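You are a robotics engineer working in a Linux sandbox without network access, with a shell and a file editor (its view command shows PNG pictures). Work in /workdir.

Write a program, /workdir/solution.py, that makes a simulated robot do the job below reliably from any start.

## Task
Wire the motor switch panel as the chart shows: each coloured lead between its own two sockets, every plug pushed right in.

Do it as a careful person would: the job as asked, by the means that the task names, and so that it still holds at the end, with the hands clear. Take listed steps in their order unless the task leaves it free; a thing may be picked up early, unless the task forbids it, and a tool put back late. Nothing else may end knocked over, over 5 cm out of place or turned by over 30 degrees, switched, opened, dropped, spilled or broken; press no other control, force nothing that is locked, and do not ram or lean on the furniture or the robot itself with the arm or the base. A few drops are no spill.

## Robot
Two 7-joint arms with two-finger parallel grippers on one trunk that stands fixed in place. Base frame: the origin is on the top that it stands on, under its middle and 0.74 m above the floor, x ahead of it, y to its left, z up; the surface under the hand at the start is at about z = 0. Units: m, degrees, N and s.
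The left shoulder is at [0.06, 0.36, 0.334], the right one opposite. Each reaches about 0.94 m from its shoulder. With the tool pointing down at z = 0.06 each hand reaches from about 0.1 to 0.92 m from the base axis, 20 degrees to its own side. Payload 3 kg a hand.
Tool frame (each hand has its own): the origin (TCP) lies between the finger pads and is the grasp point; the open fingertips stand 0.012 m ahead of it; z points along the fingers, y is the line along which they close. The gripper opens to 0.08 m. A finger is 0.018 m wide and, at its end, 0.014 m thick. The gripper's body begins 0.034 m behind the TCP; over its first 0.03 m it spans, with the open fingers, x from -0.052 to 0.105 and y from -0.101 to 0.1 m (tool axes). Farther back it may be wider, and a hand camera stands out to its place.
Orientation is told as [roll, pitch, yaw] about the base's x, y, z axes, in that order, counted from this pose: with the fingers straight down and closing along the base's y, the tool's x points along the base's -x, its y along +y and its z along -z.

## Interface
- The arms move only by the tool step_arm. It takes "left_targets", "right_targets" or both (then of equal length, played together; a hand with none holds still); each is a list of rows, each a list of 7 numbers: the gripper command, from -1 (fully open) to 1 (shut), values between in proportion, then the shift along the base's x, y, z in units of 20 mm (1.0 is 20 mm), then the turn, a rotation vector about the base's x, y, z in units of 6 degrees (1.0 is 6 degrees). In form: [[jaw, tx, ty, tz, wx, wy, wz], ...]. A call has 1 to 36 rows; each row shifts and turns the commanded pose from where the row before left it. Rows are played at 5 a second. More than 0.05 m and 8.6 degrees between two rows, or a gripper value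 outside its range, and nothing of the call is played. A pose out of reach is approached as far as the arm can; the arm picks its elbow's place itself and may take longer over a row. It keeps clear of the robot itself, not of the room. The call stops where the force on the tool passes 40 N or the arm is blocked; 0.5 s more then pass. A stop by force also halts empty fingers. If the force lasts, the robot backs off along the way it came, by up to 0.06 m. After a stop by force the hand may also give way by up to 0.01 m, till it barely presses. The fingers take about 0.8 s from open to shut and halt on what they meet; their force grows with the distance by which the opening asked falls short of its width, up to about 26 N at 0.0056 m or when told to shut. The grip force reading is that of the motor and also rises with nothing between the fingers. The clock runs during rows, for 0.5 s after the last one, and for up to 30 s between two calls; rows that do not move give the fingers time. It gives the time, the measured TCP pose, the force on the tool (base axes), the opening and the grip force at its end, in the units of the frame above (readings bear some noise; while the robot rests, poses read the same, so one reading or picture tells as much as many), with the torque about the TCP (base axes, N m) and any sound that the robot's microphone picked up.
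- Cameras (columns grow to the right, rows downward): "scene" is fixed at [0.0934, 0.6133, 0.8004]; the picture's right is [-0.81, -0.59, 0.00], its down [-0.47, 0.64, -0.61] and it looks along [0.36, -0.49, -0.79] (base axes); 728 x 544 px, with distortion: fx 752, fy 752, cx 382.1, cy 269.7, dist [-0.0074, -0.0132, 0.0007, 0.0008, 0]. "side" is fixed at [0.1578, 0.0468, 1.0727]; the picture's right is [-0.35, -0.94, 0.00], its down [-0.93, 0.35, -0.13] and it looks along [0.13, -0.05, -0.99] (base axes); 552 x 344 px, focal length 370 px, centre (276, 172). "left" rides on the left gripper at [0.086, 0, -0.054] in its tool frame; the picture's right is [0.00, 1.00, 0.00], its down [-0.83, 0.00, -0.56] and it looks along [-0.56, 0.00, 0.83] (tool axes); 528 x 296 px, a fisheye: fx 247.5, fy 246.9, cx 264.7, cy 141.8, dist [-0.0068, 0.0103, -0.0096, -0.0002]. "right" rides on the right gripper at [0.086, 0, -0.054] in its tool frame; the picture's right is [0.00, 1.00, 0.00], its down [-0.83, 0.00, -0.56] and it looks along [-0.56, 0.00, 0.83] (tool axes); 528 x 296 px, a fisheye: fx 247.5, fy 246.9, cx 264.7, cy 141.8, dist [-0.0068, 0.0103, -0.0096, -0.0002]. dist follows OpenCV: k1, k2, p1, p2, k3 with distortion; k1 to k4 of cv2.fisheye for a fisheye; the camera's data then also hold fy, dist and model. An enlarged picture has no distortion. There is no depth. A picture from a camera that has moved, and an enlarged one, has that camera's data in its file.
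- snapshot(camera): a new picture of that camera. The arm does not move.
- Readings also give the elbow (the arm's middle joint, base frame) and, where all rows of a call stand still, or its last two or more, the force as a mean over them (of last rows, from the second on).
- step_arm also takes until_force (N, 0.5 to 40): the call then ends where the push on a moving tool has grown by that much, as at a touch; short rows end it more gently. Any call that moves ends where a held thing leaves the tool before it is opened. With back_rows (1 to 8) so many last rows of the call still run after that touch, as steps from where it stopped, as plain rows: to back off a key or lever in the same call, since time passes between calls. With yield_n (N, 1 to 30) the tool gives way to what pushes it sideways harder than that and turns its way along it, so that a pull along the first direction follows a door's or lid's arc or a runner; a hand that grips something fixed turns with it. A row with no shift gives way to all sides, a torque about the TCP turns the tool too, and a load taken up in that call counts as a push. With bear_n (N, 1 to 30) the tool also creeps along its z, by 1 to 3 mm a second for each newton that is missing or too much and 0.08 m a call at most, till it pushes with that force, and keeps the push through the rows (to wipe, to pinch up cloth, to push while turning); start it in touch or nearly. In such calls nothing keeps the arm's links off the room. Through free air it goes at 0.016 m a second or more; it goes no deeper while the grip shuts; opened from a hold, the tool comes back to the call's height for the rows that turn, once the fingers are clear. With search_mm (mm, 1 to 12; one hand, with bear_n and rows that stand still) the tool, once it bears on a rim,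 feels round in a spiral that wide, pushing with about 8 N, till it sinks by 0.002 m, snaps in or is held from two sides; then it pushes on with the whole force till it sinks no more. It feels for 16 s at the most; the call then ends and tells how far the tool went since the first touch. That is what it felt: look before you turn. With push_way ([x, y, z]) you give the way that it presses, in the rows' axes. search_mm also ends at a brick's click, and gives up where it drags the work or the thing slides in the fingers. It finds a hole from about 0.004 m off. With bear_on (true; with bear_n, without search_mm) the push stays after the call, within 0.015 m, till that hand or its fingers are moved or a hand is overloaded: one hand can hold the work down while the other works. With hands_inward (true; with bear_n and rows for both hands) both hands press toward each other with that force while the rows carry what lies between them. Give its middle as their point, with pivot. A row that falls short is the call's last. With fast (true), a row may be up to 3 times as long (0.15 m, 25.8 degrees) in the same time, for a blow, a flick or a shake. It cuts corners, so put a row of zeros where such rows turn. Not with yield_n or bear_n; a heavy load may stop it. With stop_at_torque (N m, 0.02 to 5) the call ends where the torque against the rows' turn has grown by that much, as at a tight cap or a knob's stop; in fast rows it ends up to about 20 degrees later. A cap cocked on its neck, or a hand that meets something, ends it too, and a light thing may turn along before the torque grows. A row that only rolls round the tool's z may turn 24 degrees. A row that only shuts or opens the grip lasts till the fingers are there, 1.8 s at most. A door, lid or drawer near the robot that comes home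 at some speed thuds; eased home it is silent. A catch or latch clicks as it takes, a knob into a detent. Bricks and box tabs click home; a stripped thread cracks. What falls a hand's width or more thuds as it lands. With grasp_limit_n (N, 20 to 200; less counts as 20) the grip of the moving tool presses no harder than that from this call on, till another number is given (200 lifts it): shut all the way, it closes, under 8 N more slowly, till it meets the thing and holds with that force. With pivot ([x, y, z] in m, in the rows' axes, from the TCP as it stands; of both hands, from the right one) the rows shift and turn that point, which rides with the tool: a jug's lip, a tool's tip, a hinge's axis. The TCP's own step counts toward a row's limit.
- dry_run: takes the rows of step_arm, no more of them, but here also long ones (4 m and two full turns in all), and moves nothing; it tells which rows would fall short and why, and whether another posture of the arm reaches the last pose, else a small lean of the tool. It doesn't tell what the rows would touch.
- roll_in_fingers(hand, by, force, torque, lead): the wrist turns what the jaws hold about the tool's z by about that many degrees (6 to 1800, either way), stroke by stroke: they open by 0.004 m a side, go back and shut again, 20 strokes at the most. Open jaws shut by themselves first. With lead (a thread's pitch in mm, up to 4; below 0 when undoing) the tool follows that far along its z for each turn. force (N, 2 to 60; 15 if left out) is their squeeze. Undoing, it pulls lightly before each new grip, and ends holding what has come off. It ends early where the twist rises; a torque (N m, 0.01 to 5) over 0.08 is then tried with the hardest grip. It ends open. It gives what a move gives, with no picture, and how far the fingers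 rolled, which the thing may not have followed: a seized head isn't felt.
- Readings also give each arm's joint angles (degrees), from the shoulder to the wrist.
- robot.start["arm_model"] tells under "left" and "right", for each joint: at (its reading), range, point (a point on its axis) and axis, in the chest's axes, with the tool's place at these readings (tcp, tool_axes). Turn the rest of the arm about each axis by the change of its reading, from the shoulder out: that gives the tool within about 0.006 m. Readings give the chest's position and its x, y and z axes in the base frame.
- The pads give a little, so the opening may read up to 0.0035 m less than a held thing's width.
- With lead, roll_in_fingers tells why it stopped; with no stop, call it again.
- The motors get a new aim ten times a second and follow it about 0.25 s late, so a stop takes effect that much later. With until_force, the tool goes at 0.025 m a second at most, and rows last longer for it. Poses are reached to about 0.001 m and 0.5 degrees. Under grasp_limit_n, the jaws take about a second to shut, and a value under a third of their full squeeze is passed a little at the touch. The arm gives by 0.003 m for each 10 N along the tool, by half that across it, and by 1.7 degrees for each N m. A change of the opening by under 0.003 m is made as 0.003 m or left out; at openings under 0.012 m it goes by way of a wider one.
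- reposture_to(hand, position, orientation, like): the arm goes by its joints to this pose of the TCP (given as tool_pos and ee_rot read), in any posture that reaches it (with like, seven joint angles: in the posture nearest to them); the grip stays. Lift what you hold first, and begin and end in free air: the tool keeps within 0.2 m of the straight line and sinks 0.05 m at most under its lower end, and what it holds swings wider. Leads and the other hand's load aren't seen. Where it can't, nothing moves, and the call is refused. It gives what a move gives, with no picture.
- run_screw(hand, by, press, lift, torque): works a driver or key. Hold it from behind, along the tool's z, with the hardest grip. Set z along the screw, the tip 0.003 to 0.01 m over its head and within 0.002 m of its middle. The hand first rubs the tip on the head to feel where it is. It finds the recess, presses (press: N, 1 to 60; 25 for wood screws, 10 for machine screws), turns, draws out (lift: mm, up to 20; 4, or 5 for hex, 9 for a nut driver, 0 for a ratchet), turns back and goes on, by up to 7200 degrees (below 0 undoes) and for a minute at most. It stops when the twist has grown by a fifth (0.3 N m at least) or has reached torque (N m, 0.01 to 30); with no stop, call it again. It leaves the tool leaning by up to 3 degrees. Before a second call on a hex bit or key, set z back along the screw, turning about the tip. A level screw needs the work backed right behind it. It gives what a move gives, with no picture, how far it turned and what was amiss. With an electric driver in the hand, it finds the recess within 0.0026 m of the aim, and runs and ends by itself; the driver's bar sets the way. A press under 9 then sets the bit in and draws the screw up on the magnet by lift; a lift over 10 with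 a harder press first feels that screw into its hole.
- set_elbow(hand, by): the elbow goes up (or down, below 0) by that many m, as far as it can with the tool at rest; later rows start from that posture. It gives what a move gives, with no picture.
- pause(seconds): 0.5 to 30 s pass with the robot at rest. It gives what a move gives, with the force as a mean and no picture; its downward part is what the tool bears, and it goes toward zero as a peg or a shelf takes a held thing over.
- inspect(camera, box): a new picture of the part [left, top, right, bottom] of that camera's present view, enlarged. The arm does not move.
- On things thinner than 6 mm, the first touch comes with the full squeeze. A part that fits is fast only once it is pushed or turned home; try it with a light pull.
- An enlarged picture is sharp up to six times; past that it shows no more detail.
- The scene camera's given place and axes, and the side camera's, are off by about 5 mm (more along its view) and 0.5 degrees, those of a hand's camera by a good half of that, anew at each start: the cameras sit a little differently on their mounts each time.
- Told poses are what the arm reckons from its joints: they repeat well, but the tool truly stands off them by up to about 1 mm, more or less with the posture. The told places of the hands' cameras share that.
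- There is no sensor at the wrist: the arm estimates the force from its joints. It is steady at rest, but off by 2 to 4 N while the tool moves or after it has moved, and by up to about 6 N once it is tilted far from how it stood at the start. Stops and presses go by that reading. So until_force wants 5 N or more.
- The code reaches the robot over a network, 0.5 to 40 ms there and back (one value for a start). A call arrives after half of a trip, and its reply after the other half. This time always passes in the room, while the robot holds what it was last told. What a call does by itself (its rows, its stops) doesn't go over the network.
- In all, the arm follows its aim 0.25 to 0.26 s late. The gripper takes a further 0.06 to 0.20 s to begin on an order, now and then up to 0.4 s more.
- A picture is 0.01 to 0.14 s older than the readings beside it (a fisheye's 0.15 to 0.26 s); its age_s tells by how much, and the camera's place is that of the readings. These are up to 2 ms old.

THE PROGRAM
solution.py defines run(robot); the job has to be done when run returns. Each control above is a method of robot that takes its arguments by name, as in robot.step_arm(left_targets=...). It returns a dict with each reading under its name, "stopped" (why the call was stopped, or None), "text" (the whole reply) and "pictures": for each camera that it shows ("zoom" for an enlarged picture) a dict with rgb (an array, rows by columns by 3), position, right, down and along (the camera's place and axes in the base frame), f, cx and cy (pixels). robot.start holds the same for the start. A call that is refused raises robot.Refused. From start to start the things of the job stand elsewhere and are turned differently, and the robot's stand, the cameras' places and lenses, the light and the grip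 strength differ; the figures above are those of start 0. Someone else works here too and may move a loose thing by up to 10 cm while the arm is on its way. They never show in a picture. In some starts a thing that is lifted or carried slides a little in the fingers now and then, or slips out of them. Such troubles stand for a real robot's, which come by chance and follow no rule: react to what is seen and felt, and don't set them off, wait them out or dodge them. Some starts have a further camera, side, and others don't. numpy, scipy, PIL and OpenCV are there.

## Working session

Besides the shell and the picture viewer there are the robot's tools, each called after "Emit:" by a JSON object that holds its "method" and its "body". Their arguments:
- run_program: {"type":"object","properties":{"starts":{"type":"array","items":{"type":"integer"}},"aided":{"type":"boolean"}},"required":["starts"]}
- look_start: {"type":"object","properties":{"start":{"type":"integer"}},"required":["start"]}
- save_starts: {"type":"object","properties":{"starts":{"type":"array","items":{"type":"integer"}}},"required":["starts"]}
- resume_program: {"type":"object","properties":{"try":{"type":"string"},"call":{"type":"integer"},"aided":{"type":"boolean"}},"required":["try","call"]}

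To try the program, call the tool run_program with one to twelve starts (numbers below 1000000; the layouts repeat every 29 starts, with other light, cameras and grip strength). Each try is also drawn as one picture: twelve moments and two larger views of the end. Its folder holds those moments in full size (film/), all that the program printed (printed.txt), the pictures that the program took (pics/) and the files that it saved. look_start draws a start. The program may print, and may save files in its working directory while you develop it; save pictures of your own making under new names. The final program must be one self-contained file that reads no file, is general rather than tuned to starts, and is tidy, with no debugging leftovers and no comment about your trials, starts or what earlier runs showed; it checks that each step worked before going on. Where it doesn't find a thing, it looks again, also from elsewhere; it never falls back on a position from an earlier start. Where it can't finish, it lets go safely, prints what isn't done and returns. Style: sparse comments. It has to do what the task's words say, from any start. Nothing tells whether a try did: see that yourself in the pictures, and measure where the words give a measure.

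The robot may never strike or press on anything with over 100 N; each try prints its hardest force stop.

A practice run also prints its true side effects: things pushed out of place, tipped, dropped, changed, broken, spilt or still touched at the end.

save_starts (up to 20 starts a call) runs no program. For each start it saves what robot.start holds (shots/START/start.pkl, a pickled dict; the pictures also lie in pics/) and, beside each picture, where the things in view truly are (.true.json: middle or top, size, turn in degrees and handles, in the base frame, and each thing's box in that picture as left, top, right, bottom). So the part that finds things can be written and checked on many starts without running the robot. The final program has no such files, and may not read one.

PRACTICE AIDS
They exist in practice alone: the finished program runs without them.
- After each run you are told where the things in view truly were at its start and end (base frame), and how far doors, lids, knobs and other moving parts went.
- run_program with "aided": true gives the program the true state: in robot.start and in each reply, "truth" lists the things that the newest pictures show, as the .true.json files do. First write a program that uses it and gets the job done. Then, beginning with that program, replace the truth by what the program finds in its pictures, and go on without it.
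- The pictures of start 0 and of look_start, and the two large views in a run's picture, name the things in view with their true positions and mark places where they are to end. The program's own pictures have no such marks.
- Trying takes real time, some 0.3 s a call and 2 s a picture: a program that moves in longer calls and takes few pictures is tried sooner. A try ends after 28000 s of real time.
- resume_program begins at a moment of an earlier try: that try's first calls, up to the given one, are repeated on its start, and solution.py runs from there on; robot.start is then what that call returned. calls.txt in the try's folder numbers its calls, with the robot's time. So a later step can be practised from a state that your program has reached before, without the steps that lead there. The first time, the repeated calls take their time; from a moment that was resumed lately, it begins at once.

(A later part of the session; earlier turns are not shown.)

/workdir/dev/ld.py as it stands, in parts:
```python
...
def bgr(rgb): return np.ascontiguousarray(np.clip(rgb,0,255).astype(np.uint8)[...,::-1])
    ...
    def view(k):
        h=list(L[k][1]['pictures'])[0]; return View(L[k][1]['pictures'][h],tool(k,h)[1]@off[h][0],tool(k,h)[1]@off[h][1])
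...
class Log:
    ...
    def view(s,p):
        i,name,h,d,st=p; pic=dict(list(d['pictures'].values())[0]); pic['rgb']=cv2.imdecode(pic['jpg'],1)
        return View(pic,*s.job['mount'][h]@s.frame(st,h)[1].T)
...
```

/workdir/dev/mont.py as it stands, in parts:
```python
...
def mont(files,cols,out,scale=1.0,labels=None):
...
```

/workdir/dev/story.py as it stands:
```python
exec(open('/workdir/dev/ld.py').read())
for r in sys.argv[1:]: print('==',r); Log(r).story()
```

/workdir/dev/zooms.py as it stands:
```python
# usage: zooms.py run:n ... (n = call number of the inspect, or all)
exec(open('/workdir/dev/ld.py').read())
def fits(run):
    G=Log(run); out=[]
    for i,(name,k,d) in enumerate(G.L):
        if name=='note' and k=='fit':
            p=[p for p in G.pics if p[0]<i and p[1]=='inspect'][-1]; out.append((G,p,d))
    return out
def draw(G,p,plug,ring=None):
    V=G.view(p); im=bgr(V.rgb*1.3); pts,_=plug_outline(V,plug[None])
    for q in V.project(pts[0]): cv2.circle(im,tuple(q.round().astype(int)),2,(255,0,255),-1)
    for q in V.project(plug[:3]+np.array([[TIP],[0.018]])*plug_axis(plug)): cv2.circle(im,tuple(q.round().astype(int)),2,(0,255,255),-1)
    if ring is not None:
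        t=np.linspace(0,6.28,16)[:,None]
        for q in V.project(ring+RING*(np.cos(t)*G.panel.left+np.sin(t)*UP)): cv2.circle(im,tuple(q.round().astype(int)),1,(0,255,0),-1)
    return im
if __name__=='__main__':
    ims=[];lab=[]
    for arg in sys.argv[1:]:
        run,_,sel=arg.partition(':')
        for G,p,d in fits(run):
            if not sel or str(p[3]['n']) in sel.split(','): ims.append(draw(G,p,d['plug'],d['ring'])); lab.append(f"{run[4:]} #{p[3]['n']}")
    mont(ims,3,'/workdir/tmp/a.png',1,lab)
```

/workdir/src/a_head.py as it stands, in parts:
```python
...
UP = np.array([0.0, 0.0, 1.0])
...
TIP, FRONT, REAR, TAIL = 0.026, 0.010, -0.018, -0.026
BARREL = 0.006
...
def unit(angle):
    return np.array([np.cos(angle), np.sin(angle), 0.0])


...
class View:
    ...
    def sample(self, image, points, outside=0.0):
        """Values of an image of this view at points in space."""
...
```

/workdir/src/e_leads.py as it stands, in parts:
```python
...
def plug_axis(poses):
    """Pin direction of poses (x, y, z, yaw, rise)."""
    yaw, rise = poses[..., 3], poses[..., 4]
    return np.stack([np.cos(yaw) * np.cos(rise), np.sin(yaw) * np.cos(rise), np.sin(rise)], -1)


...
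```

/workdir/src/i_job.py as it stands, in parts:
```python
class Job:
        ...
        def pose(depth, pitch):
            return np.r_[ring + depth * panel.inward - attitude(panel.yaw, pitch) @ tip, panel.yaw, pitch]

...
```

View /workdir/tmp/a.png

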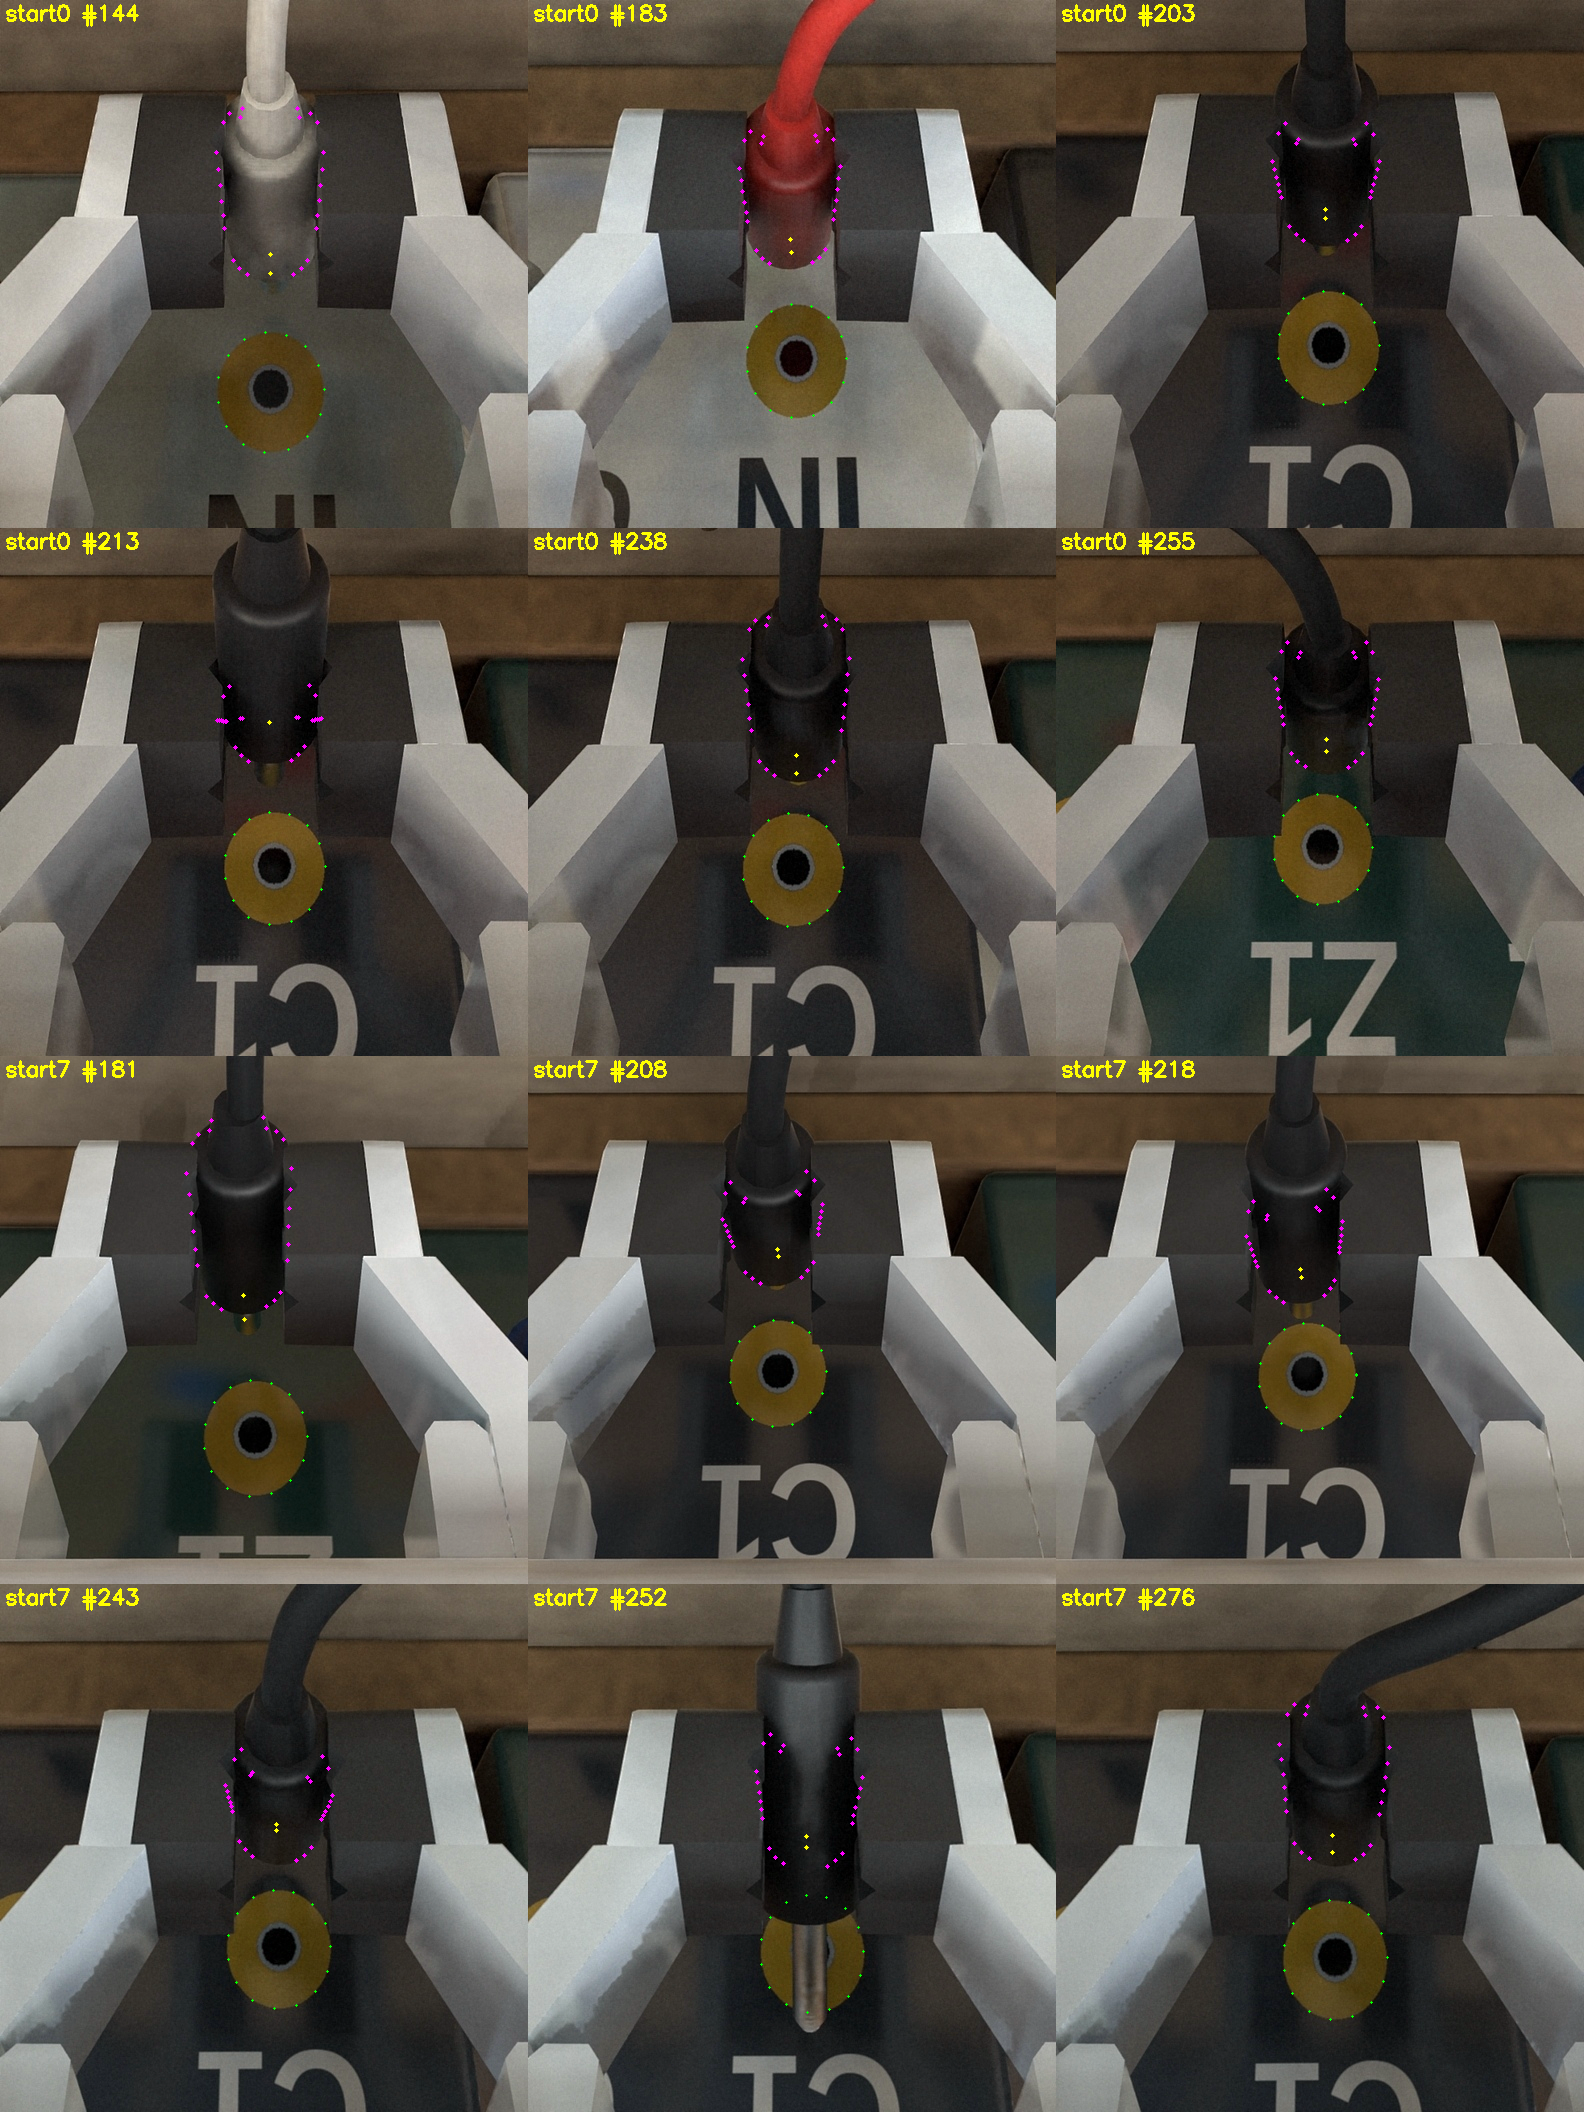

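```bash
cd /workdir; python3 dev/story.py 015_start1 015_start24 015_start4 2>&1 | grep -v "^       enter\|push .* True" | cut -c1-170
```

```text
== 015_start1
#13 t=12 yellow park right plug [-86.3 244.4   6. ] -12 pitch 0.0 goal [ -49. -530.   14.] plug side 1 cost 1.0
#28 t=43 green park left plug [-134.6  139.6    6. ] 23 pitch 0.0 goal [ 11. 530.  14.] plug side 1 cost 0.7
#43 t=69 blue -> 7 left plug [-107.7 -126.4    6. ] -6 pitch 0.0 goal [-45. -83.  47.] plug side 1 cost 1.3
     #50 fit d=[-0.5  0.2 -0.2] rise -0.6 q 0.92 ring [ 1.4 -0.9] 0.47 err [-1.2   0.62 -0.07] tilt 90 yaw 1
#61 t=91 blue -> 1 left plug [-85.   89.3   6. ] -7 pitch 0.0 goal [-45. 223.  47.] plug side -1 cost 0.1
     #68 fit d=[-0.3  0.2 -0.2] rise -0.9 q 0.87 ring [ 1.1 -0.4] 0.44 err [-1.3   0.93  0.43] tilt 90 yaw 1
#79 t=112 yellow -> 5 right plug [ -53.  -511.9    6. ] -17 pitch 0.0 goal [-45.  19.  47.] plug side -1 cost 3.6
     # 83 trouble {'text': 'the fingers met something beside the yellow lead'}
#87 t=123 yellow -> 5 right plug [ -53.  -511.3    6. ] -18 pitch 0.0 goal [-45.  19.  47.] plug side -1 cost 7.8
     # 91 trouble {'text': 'the fingers met something beside the yellow lead'}
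#95 t=134 yellow park right plug [ -85. -540.    6.] 0 pitch 0.0 goal [  11. -470.   14.] cable side 1 cost 19.3
#110 t=160 yellow -> 5 right plug [  49.7 -420.     6. ] -5 pitch 0.0 goal [-45.  19.  47.] plug side -1 cost 0.0
     #119 fit d=[-0.5  0.1 -0.2] rise -0.4 q 0.97 ring [0.3 0.2] 0.53 err [ 0.1  -0.02  0.12] tilt 90 yaw 0
#130 t=190 yellow -> 6 right plug [-72.7 -14.    6. ] 13 pitch 0.0 goal [-45. -45.  47.] plug side 1 cost 4.0
     #137 fit d=[ 7.  -0.1 -0.2] rise -1.6 q 0.82 ring [0.2 0.3] 0.48 err [ 0.41 -0.55 -0.08] tilt 88 yaw -3
#148 t=213 white -> 4 right plug [-55.7 345.    6. ] -5 pitch 0.0 goal [-45.  57.  47.] plug side 1 cost 0.3
     #157 fit d=[-0.5 -0.1 -0.2] rise 1.3 q 0.73 ring [0.3 0.4] 0.45 
#168 t=243 white -> 4 left plug [-10.  57.  50.] 0 pitch 0.0 goal [-45.  57.  47.] seated side 1 cost 8.0
     # 173 STOP/heard None pop
     #177 fit d=[-0.5  0.3 -0.5] rise 1.2 q 0.63 ring [ 1.4 -0.7] 0.46 
     # 180 STOP/heard stopped in row 5 (left hand): it sank and bears again, or is held from two sides; the comm None
       search 11.7  F [-0.4, -2.3, 1.5] w 0.0105
#188 t=273 white -> 3 left plug [-69.  105.6   6. ] 17 pitch -0.25 goal [-47. 121.  49.] plug side -1 cost 1.7
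     #195 fit d=[2.8 0.8 0.9] rise -3.7 q 0.65 ring [ 1.8 -0.5] 0.46 
       push 8.2 False F [-5.8, -1.0, 2.5] w 0.0099
       push 10.7 False F [-1.6, -1.0, 2.0] w 0.0102
#208 t=299 red -> 0 left plug [ -71.7 -218.7    6. ] 6 pitch 0.0 goal [-45. 261.  47.] plug side 1 cost 2.1
     #217 fit d=[-0.2  0.5 -0.3] rise -0.3 q 0.89 ring [ 1.2 -0.3] 0.35 err [-1.43  1.04  0.42] tilt 90 yaw 0
#228 t=335 red -> 2 right plug [-45.7 333.    6. ] 25 pitch 0.0 goal [-45. 159.  47.] plug side -1 cost 4.7
     # 230 trouble {'text': 'there is no room for the hand at the red lead'}
#234 t=344 red -> 2 right plug [-45.6 333.3   6. ] 24 pitch -0.13 goal [-46. 159.  48.] plug side -1 cost 8.5
     #241 fit d=[ 2.4 -0.1 -0.1] rise 0.2 q 0.84 ring [0.1 0.6] 0.46 err [ 1.1  -0.11  0.  ] tilt 90 yaw 1
#252 t=369 black -> 8 left plug [ -71.  -274.7    6. ] -8 pitch 0.0 goal [ -45. -121.   47.] plug side -1 cost 0.3
     #261 fit d=[ 1.5  0.4 -0.4] rise 0.1 q 0.90 ring [ 1.4 -1. ] 0.51 err [-0.62  1.29 -0.9 ] tilt 90 yaw 0
#272 t=398 black -> 10 left plug [ -44.  -198.7    6. ] -26 pitch -0.25 goal [ -47. -223.   49.] plug side 1 cost 4.9
     #279 fit d=[ 0.7  0.4 -0.2] rise 0.0 q 0.74 ring [ 1.7 -0.9] 0.47 err [-3.48  1.27 -0.16] tilt 91 yaw 1
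#290 t=421 green -> 11 left plug [ -2. 573.   6.] 3 pitch -0.25 goal [ -47. -261.   49.] plug side -1 cost 3.0
     #299 fit d=[-0.1  0.6 -0.2] rise -17.3 q 0.61 ring [ 1.3 -0.1] 0.56 err [-1.34  0.98 -0.33] tilt 90 yaw 0
       search 3.0  F [-6.4, -8.2, -3.8] w 0.0105
     #306 fit d=[-0.6  0.7  0.1] rise -18.9 q 0.65 ring [ 1.4 -0.1] 0.45 err [-1.51  1.71 -0.03] tilt 89 yaw 1
       search 1.2  F [-9.7, 2.4, 0.3] w 0.0099
     # 312 trouble {'text': 'the green plug did not go home'}
#326 t=502 green -> 11 left plug [ -64.3 -261.7    6. ] 2 pitch -0.25 goal [ -47. -261.   49.] plug side -1 cost 2.6
     #335 fit d=[-1.9  0.4 -0.2] rise -18.0 q 0.66 ring [ 1.3 -1. ] 0.50 err [-2.47  0.81 -1.01] tilt 86 yaw 2
     # 339 STOP/heard stopped in row 5 (left hand): it sank and bears again, or is held from two sides; the comm None
       search 1.9  F [-1.4, -1.8, 0.7] w 0.0102
     #342 fit d=[-0.4 -0.2 -0.2] rise -18.3 q 0.72 ring [ 1.2 -1.2] 0.48 err [-2.43  1.43 -0.76] tilt 88 yaw 1
       search 1.4  F [-7.6, -6.5, -2.0] w 0.0102
     # 347 trouble {'text': 'the green plug did not go home'}
#360 t=579 green -> 11 left plug [ -62.7 -259.     6. ] 4 pitch -0.25 goal [ -47. -261.   49.] plug side -1 cost 6.6
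     #369 fit d=[ 2.   0.2 -0.2] rise -6.7 q 0.65 ring [ 1.5 -1.1] 0.52 err [ 1.28  1.05 -1.59] tilt 83 yaw 3
#384 t=608 green -> 11 left plug [ -10. -261.   50.] 0 pitch -0.25 goal [ -47. -261.   49.] seated side -1 cost 10.6
     # 389 STOP/heard None pop
     #393 fit d=[-1.6  0.2 -0.4] rise 0.3 q 0.71 ring [ 1.5 -1.2] 0.51 err [-1.52  1.43 -0.12] tilt 90 yaw 1
#404 t=639 green -> 9 left plug [ -34.3 -328.3    6. ] -7 pitch -0.25 goal [ -47. -159.   49.] plug side 1 cost 4.7
     #411 fit d=[ 4.8  0.5 -0.4] rise -12.4 q 0.64 ring [ 1.5 -0.9] 0.54 err [ 3.65  1.25 -0.33] tilt 89 yaw 0
     # 415 STOP/heard stopped in row 5 (left hand): it sank and bears again, or is held from two sides; the comm None
       search 9.1  F [-1.7, 0.2, 1.9] w 0.0099
       push 10.1 False F [-1.2, 0.7, 1.3] w 0.0099
       push 11.1 False F [0.1, 1.4, 1.8] w 0.0099
       push 12.3 False F [1.1, 0.5, 3.4] w 0.0099
     #421 fit d=[ 4.9 -0.2  0.3] rise -12.4 q 0.71 ring [ 1.6 -1. ] 0.52 err [11.25  0.65 -1.5 ] tilt 95 yaw 2
       push 13.0 False F [-27.1, 6.4, 2.2] w 0.0099
       push 16.5 False F [-27.4, 4.2, -4.4] w 0.0099
       push 18.1 False F [-33.5, 4.0, -6.1] w 0.0099
     # 428 trouble {'text': 'the green plug did not go home'}
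#437 t=694 green -> 9 left plug [ -86.4 -170.     6. ] 35 pitch -0.25 goal [ -47. -159.   49.] plug side -1 cost 3.5
     #444 fit d=[1.  0.6 0.2] rise -7.0 q 0.65 ring [ 1.6 -1. ] 0.53 err [ 0.01  1.27 -0.15] tilt 87 yaw 1
       push 11.3 False F [-33.5, 9.8, 2.7] w 0.0102
       push 11.2 False F [-1.3, 1.3, 0.7] w 0.0102
== 015_start24
#13 t=13 yellow park left plug [-130.3  263.3    6. ] -23 pitch 0.0 goal [ 11. 560.  14.] plug side -1 cost 0.5
#28 t=40 green park right plug [-56.3 198.3   6. ] -8 pitch -0.13 goal [ -50. -470.   15.] plug side 1 cost 1.2
#43 t=68 blue -> 7 left plug [ -97. -111.    6.] -3 pitch 0.0 goal [-45. -83.  47.] plug side 1 cost 1.0
     #50 fit d=[ 0.3  0.  -0.1] rise 0.6 q 0.93 ring [0.  0.1] 0.47 err [-0.64 -0.25 -0.28] tilt 90 yaw 0
#61 t=90 blue -> 1 left plug [-80.  102.4   6. ] -6 pitch 0.0 goal [-45. 223.  47.] plug side -1 cost 0.0
     #68 fit d=[0.7 0.4 0. ] rise 0.8 q 0.89 ring [0.3 0.4] 0.39 err [ 0.25 -0.18 -0.07] tilt 90 yaw 0
#79 t=111 yellow -> 6 left plug [  4.7 523.7   6. ] 8 pitch 0.0 goal [-45. -45.  47.] plug side 1 cost 0.2
     #88 fit d=[ 0.7  0.3 -0.2] rise 0.2 q 0.90 ring [0.1 0. ] 0.47 err [-0.31 -0.84  0.07] tilt 90 yaw 0
#100 t=142 yellow -> 6 right plug [-10. -45.  50.] 0 pitch 0.0 goal [-45. -45.  47.] seated side 1 cost 8.0
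     # 105 STOP/heard None pop
     #109 fit d=[ 1.9 -0.2 -0.3] rise 0.9 q 0.92 ring [-0.2  0.7] 0.36 err [ 0.49 -0.89  0.1 ] tilt 91 yaw 0
#120 t=175 yellow -> 5 right plug [-54.   23.7   6. ] 20 pitch 0.0 goal [-45.  19.  47.] plug side -1 cost 3.2
     #127 fit d=[ 2.2  0.2 -0.2] rise -1.3 q 0.91 ring [0.  0.3] 0.41 err [ 1.01 -1.06 -0.64] tilt 87 yaw 1
#138 t=197 white -> 3 left plug [-33.  430.7   6. ] 35 pitch 0.0 goal [-45. 121.  47.] plug side -1 cost 0.0
     #147 fit d=[ 0.5  0.4 -0.2] rise -0.5 q 0.83 ring [0.3 0.2] 0.35 
#158 t=226 white -> 4 right plug [-49.  52.   6.] -22 pitch -0.25 goal [-47.  57.  49.] plug side 1 cost 3.4
     #165 fit d=[ 0.1  0.5 -4.5] rise -20.0 q 0.53 ring [0.1 0.6] 0.47 
       search 3.5  F [-6.2, 3.4, -3.2] w 0.0101
     #172 fit d=[-0.7 -0.3 -0.3] rise -20.2 q 0.77 ring [-0.2  0.4] 0.47 
       search 3.2  F [-9.7, 1.9, -0.2] w 0.0101
     # 178 trouble {'text': 'the white plug did not go home'}
#188 t=293 white -> 3 right plug [-10. 121.  50.] 0 pitch 0.0 goal [-45. 121.  47.] seated side -1 cost 8.0
     # 193 STOP/heard None pop
     #197 fit d=[ 1.4  0.  -0.3] rise 0.9 q 0.80 ring [0.  0.5] 0.30 
     # 200 STOP/heard stopped in row 5 (right hand): it sank and bears again, or is held from two sides; the com None
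       search 12.9  F [-1.4, -1.5, 0.8] w 0.0103
#208 t=328 white -> 4 right plug [-39.   39.7   6. ] -11 pitch -0.25 goal [-47.  57.  49.] plug side 1 cost 3.4
     # 211 trouble {'text': 'the right hand fell short'}
#215 t=338 white -> 4 right plug [-39.7  38.7   6. ] -13 pitch -0.25 goal [-47.  57.  49.] plug side 1 cost 7.4
     # 216 trouble {'text': 'the right hand fell short'}
#221 t=346 white -> 3 right plug [-10. 121.  50.] 0 pitch 0.0 goal [-45. 121.  47.] seated side -1 cost 10.0
     # 226 STOP/heard None pop
     #230 fit d=[2.6 0.2 0.2] rise -1.1 q 0.78 ring [0.  1.1] 0.27 
#241 t=377 white -> 3 right plug [-10. 121.  50.] 0 pitch 0.0 goal [-45. 121.  47.] seated side -1 cost 12.0
     # 246 STOP/heard None pop
     #250 fit d=[2.9 0.2 0.4] rise -1.7 q 0.75 ring [0.  0.9] 0.23 
#261 t=407 white -> 4 right plug [-41.  70.   6.] 4 pitch -0.25 goal [-47.  57.  49.] plug side 1 cost 0.8
     #268 fit d=[ 1.9  0.3 -0.2] rise 1.0 q 0.64 ring [0.3 0.7] 0.50 
#279 t=430 red -> 0 right plug [ -62.3 -200.7    6. ] -13 pitch 0.0 goal [-45. 261.  47.] plug side 1 cost 2.2
     # 282 trouble {'text': 'a motion was stopped: out of reach'}
#287 t=439 red -> 0 right plug [ -63.3 -200.     6. ] -13 pitch 0.0 goal [-45. 261.  47.] plug side 1 cost 6.2
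     #296 fit d=[ 0.3  0.2 -0.1] rise 1.2 q 0.93 ring [0.2 0.4] 0.25 err [ 0.85  0.03 -0.61] tilt 90 yaw 0
#307 t=475 red -> 2 left plug [-39.7 328.    6. ] 22 pitch -0.25 goal [-47. 159.  49.] plug side -1 cost 4.7
     #314 fit d=[2.6 0.4 0.1] rise -0.8 q 0.85 ring [0.4 0.5] 0.43 err [-0.41  0.    0.23] tilt 89 yaw 1
#325 t=496 black -> 8 right plug [-117.3 -275.7    6. ] -6 pitch 0.2 goal [ -43. -121.   49.] plug side -1 cost 2.3
     #334 fit d=[-0.2  0.5 -0.1] rise -0.5 q 0.87 ring [0.  0.4] 0.19 err [-0.13  0.15  0.53] tilt 90 yaw 0
#346 t=530 black -> 10 right plug [ -38.7 -191.     6. ] -23 pitch -0.25 goal [ -47. -223.   49.] plug side 1 cost 4.6
     #353 fit d=[ 5.1 -0.1 -0.4] rise -0.6 q 0.73 ring [-0.3 -0.4] 0.51 err [ 2.1  -0.99 -0.41] tilt 91 yaw 0
#364 t=557 green -> 11 right plug [ -62.7 -427.     6. ] -7 pitch -0.25 goal [ -47. -261.   49.] plug side -1 cost 3.6
     #373 fit d=[2.1 0.3 0.1] rise 1.2 q 0.77 ring [ 0.2 -1.2] 0.47 err [ 0.66 -0.66 -1.66] tilt 91 yaw 0
#385 t=591 green -> 11 right plug [ -10. -261.   50.] 0 pitch -0.25 goal [ -47. -261.   49.] seated side -1 cost 11.6
     # 390 STOP/heard None pop
     #394 fit d=[ 1.  -0.1 -0.2] rise 2.3 q 0.74 ring [-0.3 -1.2] 0.50 err [-1.14 -1.06 -1.27] tilt 91 yaw 0
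#406 t=628 green -> 11 right plug [ -10. -261.   50.] 0 pitch -0.25 goal [ -47. -261.   49.] seated side -1 cost 13.6
     # 411 STOP/heard None pop
     #415 fit d=[ 4.8  0.  -0.2] rise -2.6 q 0.72 ring [ 0. -1.] 0.48 err [ 3.   -0.54 -1.37] tilt 91 yaw 0
#426 t=664 green -> 11 right plug [ -10. -261.   50.] 0 pitch -0.25 goal [ -47. -261.   49.] seated side -1 cost 15.6
     # 431 STOP/heard None pop
     #435 fit d=[ 1.   0.1 -0.3] rise 2.4 q 0.75 ring [ 0. -1.] 0.46 err [-0.95 -0.96 -1.22] tilt 91 yaw 0
     # 439 STOP/heard stopped in row 5 (right hand): it sank and bears again, or is held from two sides; the com None
       search 11.4  F [-2.6, -2.1, -1.0] w 0.0101
#448 t=703 green -> 11 right plug [ -10. -261.   50.] 0 pitch -0.25 goal [ -47. -261.   49.] seated side -1 cost 17.6
     # 453 STOP/heard None pop
     #457 fit d=[ 0.4  0.4 -0.1] rise 1.1 q 0.72 ring [-0.1 -1.1] 0.50 err [-0.57 -0.29 -1.08] tilt 90 yaw 0
     # 460 STOP/heard stopped in row 5 (right hand): it sank and bears again, or is held from two sides; the com None
       search 11.9  F [-1.7, 0.6, -1.0] w 0.0101
#469 t=743 green -> 9 right plug [ -26.3 -360.     6. ] -29 pitch -0.32 goal [ -48. -159.   49.] plug side 1 cost 9.3
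     # 471 trouble {'text': 'there is no room for the hand at the green lead'}
#475 t=753 green -> 11 right plug [ -10. -261.   50.] 0 pitch -0.25 goal [ -47. -261.   49.] seated side -1 cost 19.6
     # 480 STOP/heard None pop
     #484 fit d=[-0.5  0.  -0.1] rise -0.3 q 0.69 ring [-0.2  0.3] 0.52 err [-1.27 -0.44  0.02] tilt 90 yaw 0
#496 t=787 green -> 9 right plug [ -39.  -375.7    6. ] -40 pitch -0.25 goal [ -47. -159.   49.] plug side 1 cost 7.0
     # 498 trouble {'text': 'there is no room for the hand at the green lead'}
#502 t=796 green -> 9 right plug [ -39.3 -375.     6. ] -42 pitch -0.25 goal [ -47. -159.   49.] plug side 1 cost 11.0
     # 504 trouble {'text': 'there is no room for the hand at the green lead'}
#508 t=804 green -> 9 right plug [ -40.7 -375.     6. ] -40 pitch -0.25 goal [ -47. -159.   49.] plug side 1 cost 13.0
     # 510 trouble {'text': 'there is no room for the hand at the green lead'}
#514 t=812 green -> 9 right plug [ -40. -375.    6.] -41 pitch -0.25 goal [ -47. -159.   49.] plug side 1 cost 19.0
     # 516 trouble {'text': 'there is no room for the hand at the green lead'}
#520 t=819 green -> 11 right plug [ -10. -261.   50.] 0 pitch -0.25 goal [ -47. -261.   49.] seated side -1 cost 21.6
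     # 525 STOP/heard None pop
     #529 fit d=[ 3.4  0.  -0.2] rise -0.0 q 0.77 ring [ 0.3 -0.7] 0.50 err [ 1.23 -0.98 -1.27] tilt 90 yaw 0
#540 t=851 green -> 11 right plug [ -10. -261.   50.] 0 pitch -0.25 goal [ -47. -261.   49.] seated side -1 cost 23.6
     # 545 STOP/heard None pop
     #549 fit d=[ 0.5  0.2 -0.2] rise 3.3 q 0.74 ring [-0.1 -0.8] 0.50 err [-1.28 -0.38 -0.37] tilt 92 yaw -1
#561 t=888 green -> 9 right plug [ -41.3 -379.3    6. ] -43 pitch -0.25 goal [ -47. -159.   49.] plug side 1 cost 22.4
     #568 fit d=[ 3.6  0.1 -0.1] rise -16.9 q 0.78 ring [-0.5 -0.4] 0.56 err [ 0.62 -0.88 -1.91] tilt 77 yaw -5
     # 572 STOP/heard stopped in row 5 (right hand): it sank and bears again, or is held from two sides; the com None
       search 12.2  F [-0.9, -1.4, -2.0] w 0.0101
== 015_start4
#13 t=12 red park right plug [-150.   -40.3    6. ] 5 pitch 0.0 goal [ -49. -530.   14.] plug side -1 cost 0.5
#28 t=41 yellow park left plug [-130.3  264.7    6. ] -13 pitch 0.0 goal [-49. 530.  14.] plug side -1 cost 1.9
#44 t=67 green park right plug [-52.7 177.6   6. ] 12 pitch -0.25 goal [  69. -470.   16.] plug side 1 cost 1.9
#60 t=96 blue -> 7 right plug [ -60.3 -105.4    6. ] 6 pitch 0.0 goal [-45. -83.  47.] plug side 1 cost 0.6
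     #67 fit d=[0.7 0.4 0. ] rise -0.2 q 0.89 ring [1.2 0.6] 0.47 err [ 0.78  0.34 -0.48] tilt 90 yaw 0
#78 t=122 blue -> 1 left plug [-85.3 109.6   6. ] 4 pitch 0.0 goal [-45. 223.  47.] plug side -1 cost 0.0
     #85 fit d=[ 0.3  0.2 -0.2] rise 0.0 q 0.87 ring [ 0.8 -0.4] 0.40 err [-0.26 -0.02  0.4 ] tilt 90 yaw 0
#96 t=143 yellow -> 6 left plug [-54.7 497.    6. ] 10 pitch 0.0 goal [-45. -45.  47.] plug side 1 cost 0.2
     #105 fit d=[-1.   0.6 -0.3] rise -0.8 q 0.86 ring [ 1.4 -0.3] 0.44 err [-1.17  0.7   0.23] tilt 90 yaw 0
#117 t=174 yellow -> 6 right plug [-10. -45.  50.] 0 pitch 0.0 goal [-45. -45.  47.] seated side 1 cost 8.0
     # 122 STOP/heard None pop
     #126 fit d=[ 1.2  0.3 -0.3] rise -0.0 q 0.87 ring [1.2 0.3] 0.48 err [0.03 1.   0.35] tilt 90 yaw 0
#137 t=206 yellow -> 5 right plug [-34.   19.3   6. ] 11 pitch -0.25 goal [-47.  19.  49.] plug side -1 cost 4.0
     #144 fit d=[1.9 0.3 0.1] rise -5.7 q 0.82 ring [1.3 0.2] 0.54 err [ 1.75  1.11 -0.77] tilt 83 yaw 3
#155 t=228 white -> 4 right plug [-102.7  325.6    6. ] -7 pitch 0.0 goal [-45.  57.  47.] plug side 1 cost 0.3
     #164 fit d=[ 0.3  0.2 -0.1] rise 0.7 q 0.72 ring [1.2 0. ] 0.41 
#175 t=259 white -> 3 left plug [-33.7 113.7   6. ] 9 pitch -0.25 goal [-47. 121.  49.] plug side -1 cost 3.8
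     #182 fit d=[ 2.5  0.7 -0.8] rise 0.9 q 0.77 ring [0.8 0.2] 0.47 
#193 t=279 black -> 8 right plug [ -62. -196.    6.] -12 pitch 0.0 goal [ -45. -121.   47.] plug side -1 cost 0.1
     #202 fit d=[1.4 0.2 0. ] rise 0.4 q 0.97 ring [1.2 0.2] 0.43 err [0.31 0.74 0.06] tilt 91 yaw 0
#213 t=308 black -> 10 left plug [ -26.  -179.7    6. ] -11 pitch -0.32 goal [ -48. -223.   49.] plug side 1 cost 5.9
     #220 fit d=[-0.4  0.1  0.6] rise -4.6 q 0.72 ring [0.7 0.1] 0.53 err [-0.94 -0.58  1.18] tilt 90 yaw 1
       push 15.6 False F [-21.7, 7.5, 3.9] w 0.0105
#232 t=331 red -> 0 right plug [-147. -645.    6.] -69 pitch 0.0 goal [-45. 261.  47.] plug side 1 cost 1.7
     # 234 trouble {'text': 'the red lead is no longer where it was'}
#238 t=340 red -> 0 right plug [ -40.3 -530.     6. ] -6 pitch 0.0 goal [-45. 261.  47.] plug side -1 cost 5.4
     #247 fit d=[ 0.2  0.4 -0.1] rise -0.4 q 0.94 ring [1.3 0.1] 0.41 err [-0.22  0.38  0.4 ] tilt 89 yaw 0
#257 t=371 red -> 2 left plug [-38.  196.6   6. ] -16 pitch -0.25 goal [-47. 159.  49.] plug side 1 cost 11.4
     # 260 trouble {'text': 'the left hand fell short'}
#265 t=379 red -> 2 right plug [-39.3 249.4   6. ] -11 pitch -0.25 goal [-47. 159.  49.] plug side -1 cost 3.0
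     # 270 trouble {'text': 'the red lead is not between the pads'}
#276 t=396 red -> 2 left plug [-36.7 196.    6. ] -19 pitch -0.13 goal [-46. 159.  48.] plug side 1 cost 9.6
     # 279 trouble {'text': 'the left hand fell short'}
#283 t=405 red -> 0 left plug [-10. 261.  50.] 0 pitch 0.0 goal [-45. 261.  47.] seated side -1 cost 13.1
     # 284 trouble {'text': 'the left hand fell short'}
#288 t=410 red -> 2 right plug [-40.3 251.    6. ] -10 pitch -0.32 goal [-48. 159.  49.] plug side -1 cost 6.7
     # 293 trouble {'text': 'the red lead is not between the pads'}
#299 t=424 red -> 2 left plug [-36.7 195.6   6. ] -18 pitch -0.25 goal [-47. 159.  49.] plug side 1 cost 12.9
     # 302 STOP/heard stopped in row 5 (left hand): the force on the tool passed its limit at 58 N (the readings None
     # 302 trouble {'text': 'a motion was stopped: stopped in row 5 (left hand): the force on the tool passed its limit at 58 N (the readings are from after the stop); th
```

```bash
cd /workdir; cat > dev/fitset.py <<'E'
exec(open('/workdir/dev/zooms.py').read().split("if __name__")[0])
def fitset(runs):
    out=[]
    for run in runs:
        for G,p,d in fits(run):
            V=G.view(p); pos,ax=d['frame']; di=ax@d['held'][1]; ex=np.r_[pos+ax@d['held'][0],np.arctan2(di[1],di[0]),np.arcsin(di[2])]
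            T=[t for t in p[3].get('truth',[]) if t['name']==d['colour']+' plug']; tp=None
            if T:
                t=min(T,key=lambda t:np.linalg.norm(t['centre']-ex[:3])); tp=np.r_[t['centre'],ex[3],np.radians(t['tilt']-90)]
            V.rgb=V.rgb.astype(np.uint8)
            out.append(dict(run=run,n=p[3]['n'],colour=d['colour'],V=V,ex=ex,true=tp,old=d['plug'],pitch=np.degrees(np.arcsin(-ax[0,2])),frame=(pos,ax),hand=d['hand'],ring=d['ring'],socket=d['socket'],panel=G.panel))
    return out
R15=['015_start%d'%i for i in (0,7,1,24,4)]
E
cat > tmp/t.py <<'E'
exec(open('/workdir/dev/fitset.py').read())
S=fitset(R15); print(len(S))
sel=[('015_start0',50),('015_start0',88),('015_start0',126),('015_start0',144),('015_start0',183),('015_start0',203),('015_start0',277),('015_start1',299),('015_start1',411),('015_start1',261),('015_start24',165),('015_start24',334),('015_start24',568),('015_start4',144),('015_start4',220),('015_start7',393),('015_start7',161),('015_start7',83)]
ims=[];lab=[]
for s in S:
    if (s['run'],s['n']) in sel:
        im=s['V'].rgb[20:340,150:380].astype(np.float32); im=255*(im/255)**0.7
        ims.append(bgr(im)); lab.append(f"{s['run'][9:]} #{s['n']} p{s['pitch']:.0f}")
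mont(ims,6,'/workdir/tmp/a.png',1,lab)
E
python3 tmp/t.py
```

```text
89
```

View /workdir/tmp/a.png

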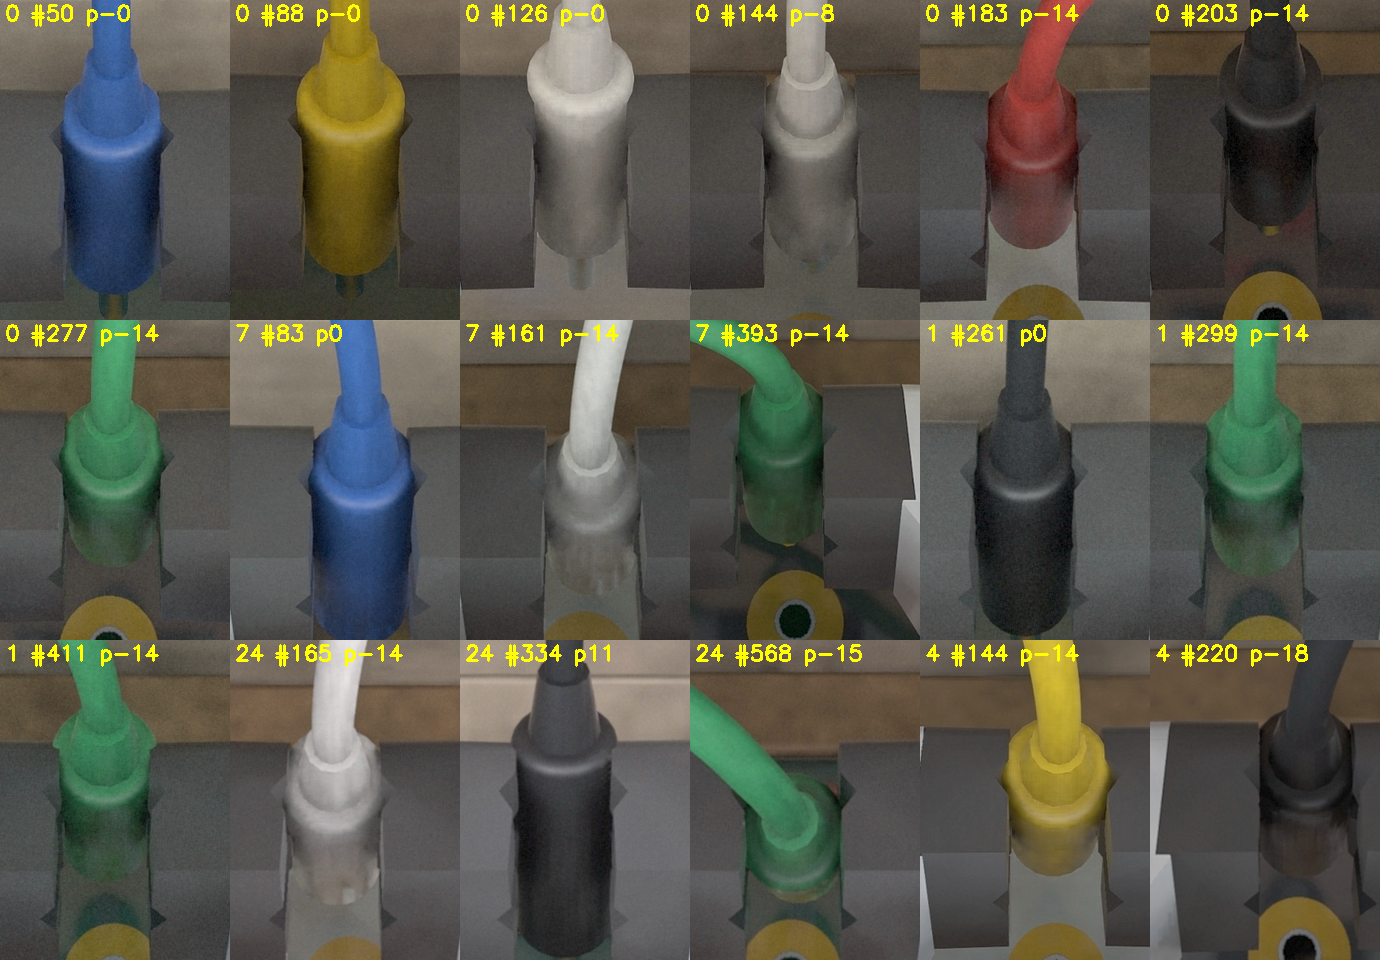

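```bash
cd /workdir; cat > tmp/t.py <<'E'
exec(open('/workdir/dev/fitset.py').read())
S=fitset(R15+['013_start%d'%i for i in (0,1,2,4,5)] if 0 else R15); pickle.dump([{**s,'V':s['V'].__dict__,'panel':None} for s in S],open('/workdir/tmp/fitset.pkl','wb'))
def arc(V,pose,station,radii,angles):
    a=plug_axis(pose); side=np.cross(UP,a); side/=np.linalg.norm(side); top=np.cross(a,side)
    mid=pose[:3]+station*a; ray=mid-V.origin; ray/=np.linalg.norm(ray); s=np.cross(a,ray); s/=np.linalg.norm(s); rim=np.cross(s,a); rim*=np.sign(rim[2])
    return mid+BARREL*(np.cos(angles)[:,None]*s+np.sin(angles)[:,None]*rim)+radii[:,None,None]*rim
off=np.arange(-0.004,0.004,0.0001); ang=np.radians(np.linspace(60,120,9))
for s in S:
    if s['true'] is None: continue
    V=s['V']; im=np.log(cv2.GaussianBlur(V.rgb.astype(np.float32),(0,0),1.5)+12)
    t=s['true'].copy(); lat=unit(t[3]+np.pi/2); t[:3]+=lat*((s['old'][:3]-t[:3])@lat)
    r=V.sample(im,arc(V,t,REAR,off,ang)).mean(1).mean(1); rid=r[7:-7]-0.65*r[14:]-0.35*r[:-14]
    f=V.sample(im,arc(V,t,FRONT,off,ang)).mean(1); e=np.linalg.norm(f[6:]-f[:-6],axis=1); e[:12]=0; e[-12:]=0
    a,b=off[7:-7][rid.argmax()]*1000,off[3:-3][e.argmax()]*1000
    print(s['run'][9:],s['n'],s['colour'][:3],f"p{s['pitch']:.0f} rise {np.degrees(t[4]):.0f} ridge {a:.1f} ({rid.max():.2f}) front {b:.1f} ({e.max():.2f}) diff {a-b:.1f}",end=' | ' if s['n']%2 else '\n')
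E
python3 tmp/t.py
```

```text
0 50 blu p-0 rise 0 ridge -0.0 (0.24) front -0.0 (0.51) diff 0.0
0 68 blu p-14 rise 0 ridge -1.4 (0.29) front -1.1 (0.40) diff -0.3
0 88 yel p-0 rise -2 ridge -0.8 (0.22) front -0.9 (0.64) diff 0.1
0 106 yel p-7 rise -3 ridge -0.8 (0.29) front -0.3 (0.50) diff -0.5
0 165 red p-0 rise 0 ridge -0.6 (0.31) front -0.5 (0.45) diff -0.1 | 0 183 red p-14 rise 0 ridge -1.0 (0.31) front -0.7 (0.86) diff -0.3 | 0 203 bla p-14 rise 3 ridge -0.8 (0.50) front -0.7 (0.58) diff -0.1 | 0 213 bla p-14 rise 8 ridge -0.6 (0.38) front -0.7 (0.79) diff 0.1 | 0 238 bla p-14 rise 0 ridge -1.1 (0.40) front -0.6 (0.70) diff -0.5
0 255 bla p-18 rise 0 ridge -1.7 (0.21) front 1.8 (0.48) diff -3.5 | 0 277 gre p-14 rise -3 ridge -0.3 (0.32) front 0.4 (0.15) diff -0.7 | 0 320 gre p-14 rise 0 ridge -2.2 (0.24) front -1.5 (0.21) diff -0.7
0 338 gre p-18 rise 3 ridge -1.7 (0.28) front 1.2 (0.43) diff -2.9
7 65 blu p-0 rise 0 ridge -0.5 (0.24) front -0.8 (0.51) diff 0.3 | 7 83 blu p0 rise 0 ridge -1.1 (0.28) front -1.1 (0.73) diff 0.0 | 7 104 yel p0 rise -6 ridge 0.1 (0.28) front 0.4 (0.71) diff -0.3
7 122 yel p-14 rise 0 ridge -1.4 (0.19) front -1.2 (0.61) diff -0.2
7 181 bla p-7 rise 3 ridge 0.1 (0.46) front -0.2 (0.85) diff 0.3 | 7 190 bla p-8 rise 5 ridge -0.3 (0.39) front -0.5 (0.81) diff 0.2
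7 208 bla p-15 rise 0 ridge -1.4 (0.46) front -1.1 (0.66) diff -0.3
7 218 bla p-14 rise 7 ridge -1.2 (0.40) front -1.4 (0.57) diff 0.2
7 243 bla p-15 rise 0 ridge -2.0 (0.45) front -1.4 (0.44) diff -0.6 | 7 252 bla p-14 rise 45 ridge 0.9 (0.02) front -2.5 (1.08) diff 3.4
7 276 bla p-14 rise 0 ridge -1.3 (0.37) front -0.7 (0.46) diff -0.6
7 296 red p0 rise -2 ridge -0.7 (0.34) front -0.7 (0.41) diff 0.0
7 323 red p-0 rise 0 ridge -0.8 (0.31) front -0.5 (0.38) diff -0.3 | 7 340 red p0 rise 2 ridge -0.9 (0.23) front -1.0 (0.96) diff 0.1
7 372 gre p-14 rise -1 ridge -0.9 (0.32) front -0.7 (0.28) diff -0.2
7 393 gre p-14 rise 0 ridge -1.4 (0.26) front -0.9 (0.39) diff -0.5 | 7 401 gre p-15 rise 0 ridge -0.6 (0.29) front -0.1 (0.47) diff -0.5 | 1 50 blu p0 rise 0 ridge -1.2 (0.26) front -1.0 (0.49) diff -0.2
1 68 blu p0 rise 0 ridge -0.6 (0.28) front -0.6 (0.60) diff 0.0
1 119 yel p0 rise 0 ridge 0.1 (0.21) front -0.1 (0.61) diff 0.2 | 1 137 yel p0 rise -2 ridge -0.2 (0.24) front -0.0 (0.62) diff -0.2 | 1 217 red p-0 rise 0 ridge -0.9 (0.31) front -0.7 (0.41) diff -0.2 | 1 241 red p-7 rise 0 ridge -0.0 (0.35) front 0.2 (1.04) diff -0.2 | 1 261 bla p0 rise 0 ridge -1.6 (0.45) front -1.5 (0.85) diff -0.1 | 1 279 bla p-14 rise 1 ridge -2.0 (0.32) front 1.2 (0.44) diff -3.2 | 1 299 gre p-14 rise 0 ridge -0.9 (0.28) front 1.2 (0.15) diff -2.1 | 1 306 gre p-15 rise -1 ridge -0.9 (0.19) front 0.4 (0.33) diff -1.3
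1 335 gre p-14 rise -4 ridge -2.0 (0.28) front 2.4 (0.28) diff -4.4 | 1 342 gre p-14 rise -2 ridge -0.9 (0.30) front 1.6 (0.36) diff -2.5
1 369 gre p-14 rise -7 ridge -2.0 (0.26) front -1.3 (0.20) diff -0.7 | 1 393 gre p-15 rise 0 ridge -1.2 (0.32) front 1.5 (0.16) diff -2.7 | 1 411 gre p-14 rise -1 ridge -1.9 (0.33) front -1.3 (0.15) diff -0.6 | 1 421 gre p-14 rise 5 ridge -1.7 (0.29) front 2.1 (0.38) diff -3.8 | 1 444 gre p-14 rise -3 ridge -1.6 (0.23) front 2.2 (0.42) diff -3.8
24 50 blu p0 rise 0 ridge -0.9 (0.23) front -0.8 (0.45) diff -0.1
24 68 blu p-0 rise 0 ridge -0.4 (0.24) front -0.0 (0.52) diff -0.4
24 88 yel p-0 rise 0 ridge -0.5 (0.23) front -0.3 (0.49) diff -0.2
24 109 yel p-0 rise 1 ridge 0.3 (0.24) front 0.2 (0.49) diff 0.1 | 24 127 yel p-0 rise -3 ridge -0.5 (0.20) front -0.2 (0.72) diff -0.3 | 24 296 red p-0 rise 0 ridge -0.4 (0.26) front -0.4 (0.49) diff 0.0
24 314 red p-14 rise -1 ridge -0.6 (0.30) front -0.1 (0.70) diff -0.5
24 334 bla p11 rise 0 ridge 0.4 (0.30) front 0.1 (0.68) diff 0.3
24 353 bla p-14 rise 1 ridge -0.6 (0.29) front 1.4 (0.37) diff -2.0 | 24 373 gre p-14 rise 1 ridge -2.1 (0.29) front -0.4 (0.34) diff -1.7 | 24 394 gre p-14 rise 1 ridge -2.1 (0.28) front 1.3 (0.43) diff -3.4
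24 415 gre p-14 rise 1 ridge -1.9 (0.26) front 0.8 (0.39) diff -2.7 | 24 435 gre p-14 rise 1 ridge -2.2 (0.30) front -0.2 (0.34) diff -2.0 | 24 457 gre p-14 rise 0 ridge -2.0 (0.28) front 1.8 (0.42) diff -3.8 | 24 484 gre p-14 rise 0 ridge -1.0 (0.31) front -0.6 (0.21) diff -0.4
24 529 gre p-14 rise 0 ridge -2.0 (0.25) front 0.8 (0.42) diff -2.8 | 24 549 gre p-14 rise 2 ridge -1.5 (0.31) front 1.5 (0.43) diff -3.0 | 24 568 gre p-15 rise -13 ridge -1.7 (0.24) front 1.7 (0.39) diff -3.4
4 67 blu p0 rise 0 ridge -0.2 (0.25) front -0.3 (0.49) diff 0.1 | 4 85 blu p-0 rise 0 ridge -0.3 (0.25) front 0.1 (0.57) diff -0.4 | 4 105 yel p0 rise 0 ridge -0.9 (0.23) front -0.7 (0.60) diff -0.2 | 4 126 yel p0 rise 0 ridge -0.2 (0.25) front 0.1 (0.63) diff -0.3
4 144 yel p-14 rise -7 ridge -0.7 (0.28) front -0.2 (0.58) diff -0.5
4 202 bla p0 rise 1 ridge 0.2 (0.45) front -0.0 (0.69) diff 0.2
4 220 bla p-18 rise 0 ridge -0.7 (0.19) front 2.4 (0.39) diff -3.1
4 247 red p0 rise -1 ridge -0.1 (0.28) front 0.2 (0.43) diff -0.3 | 
```

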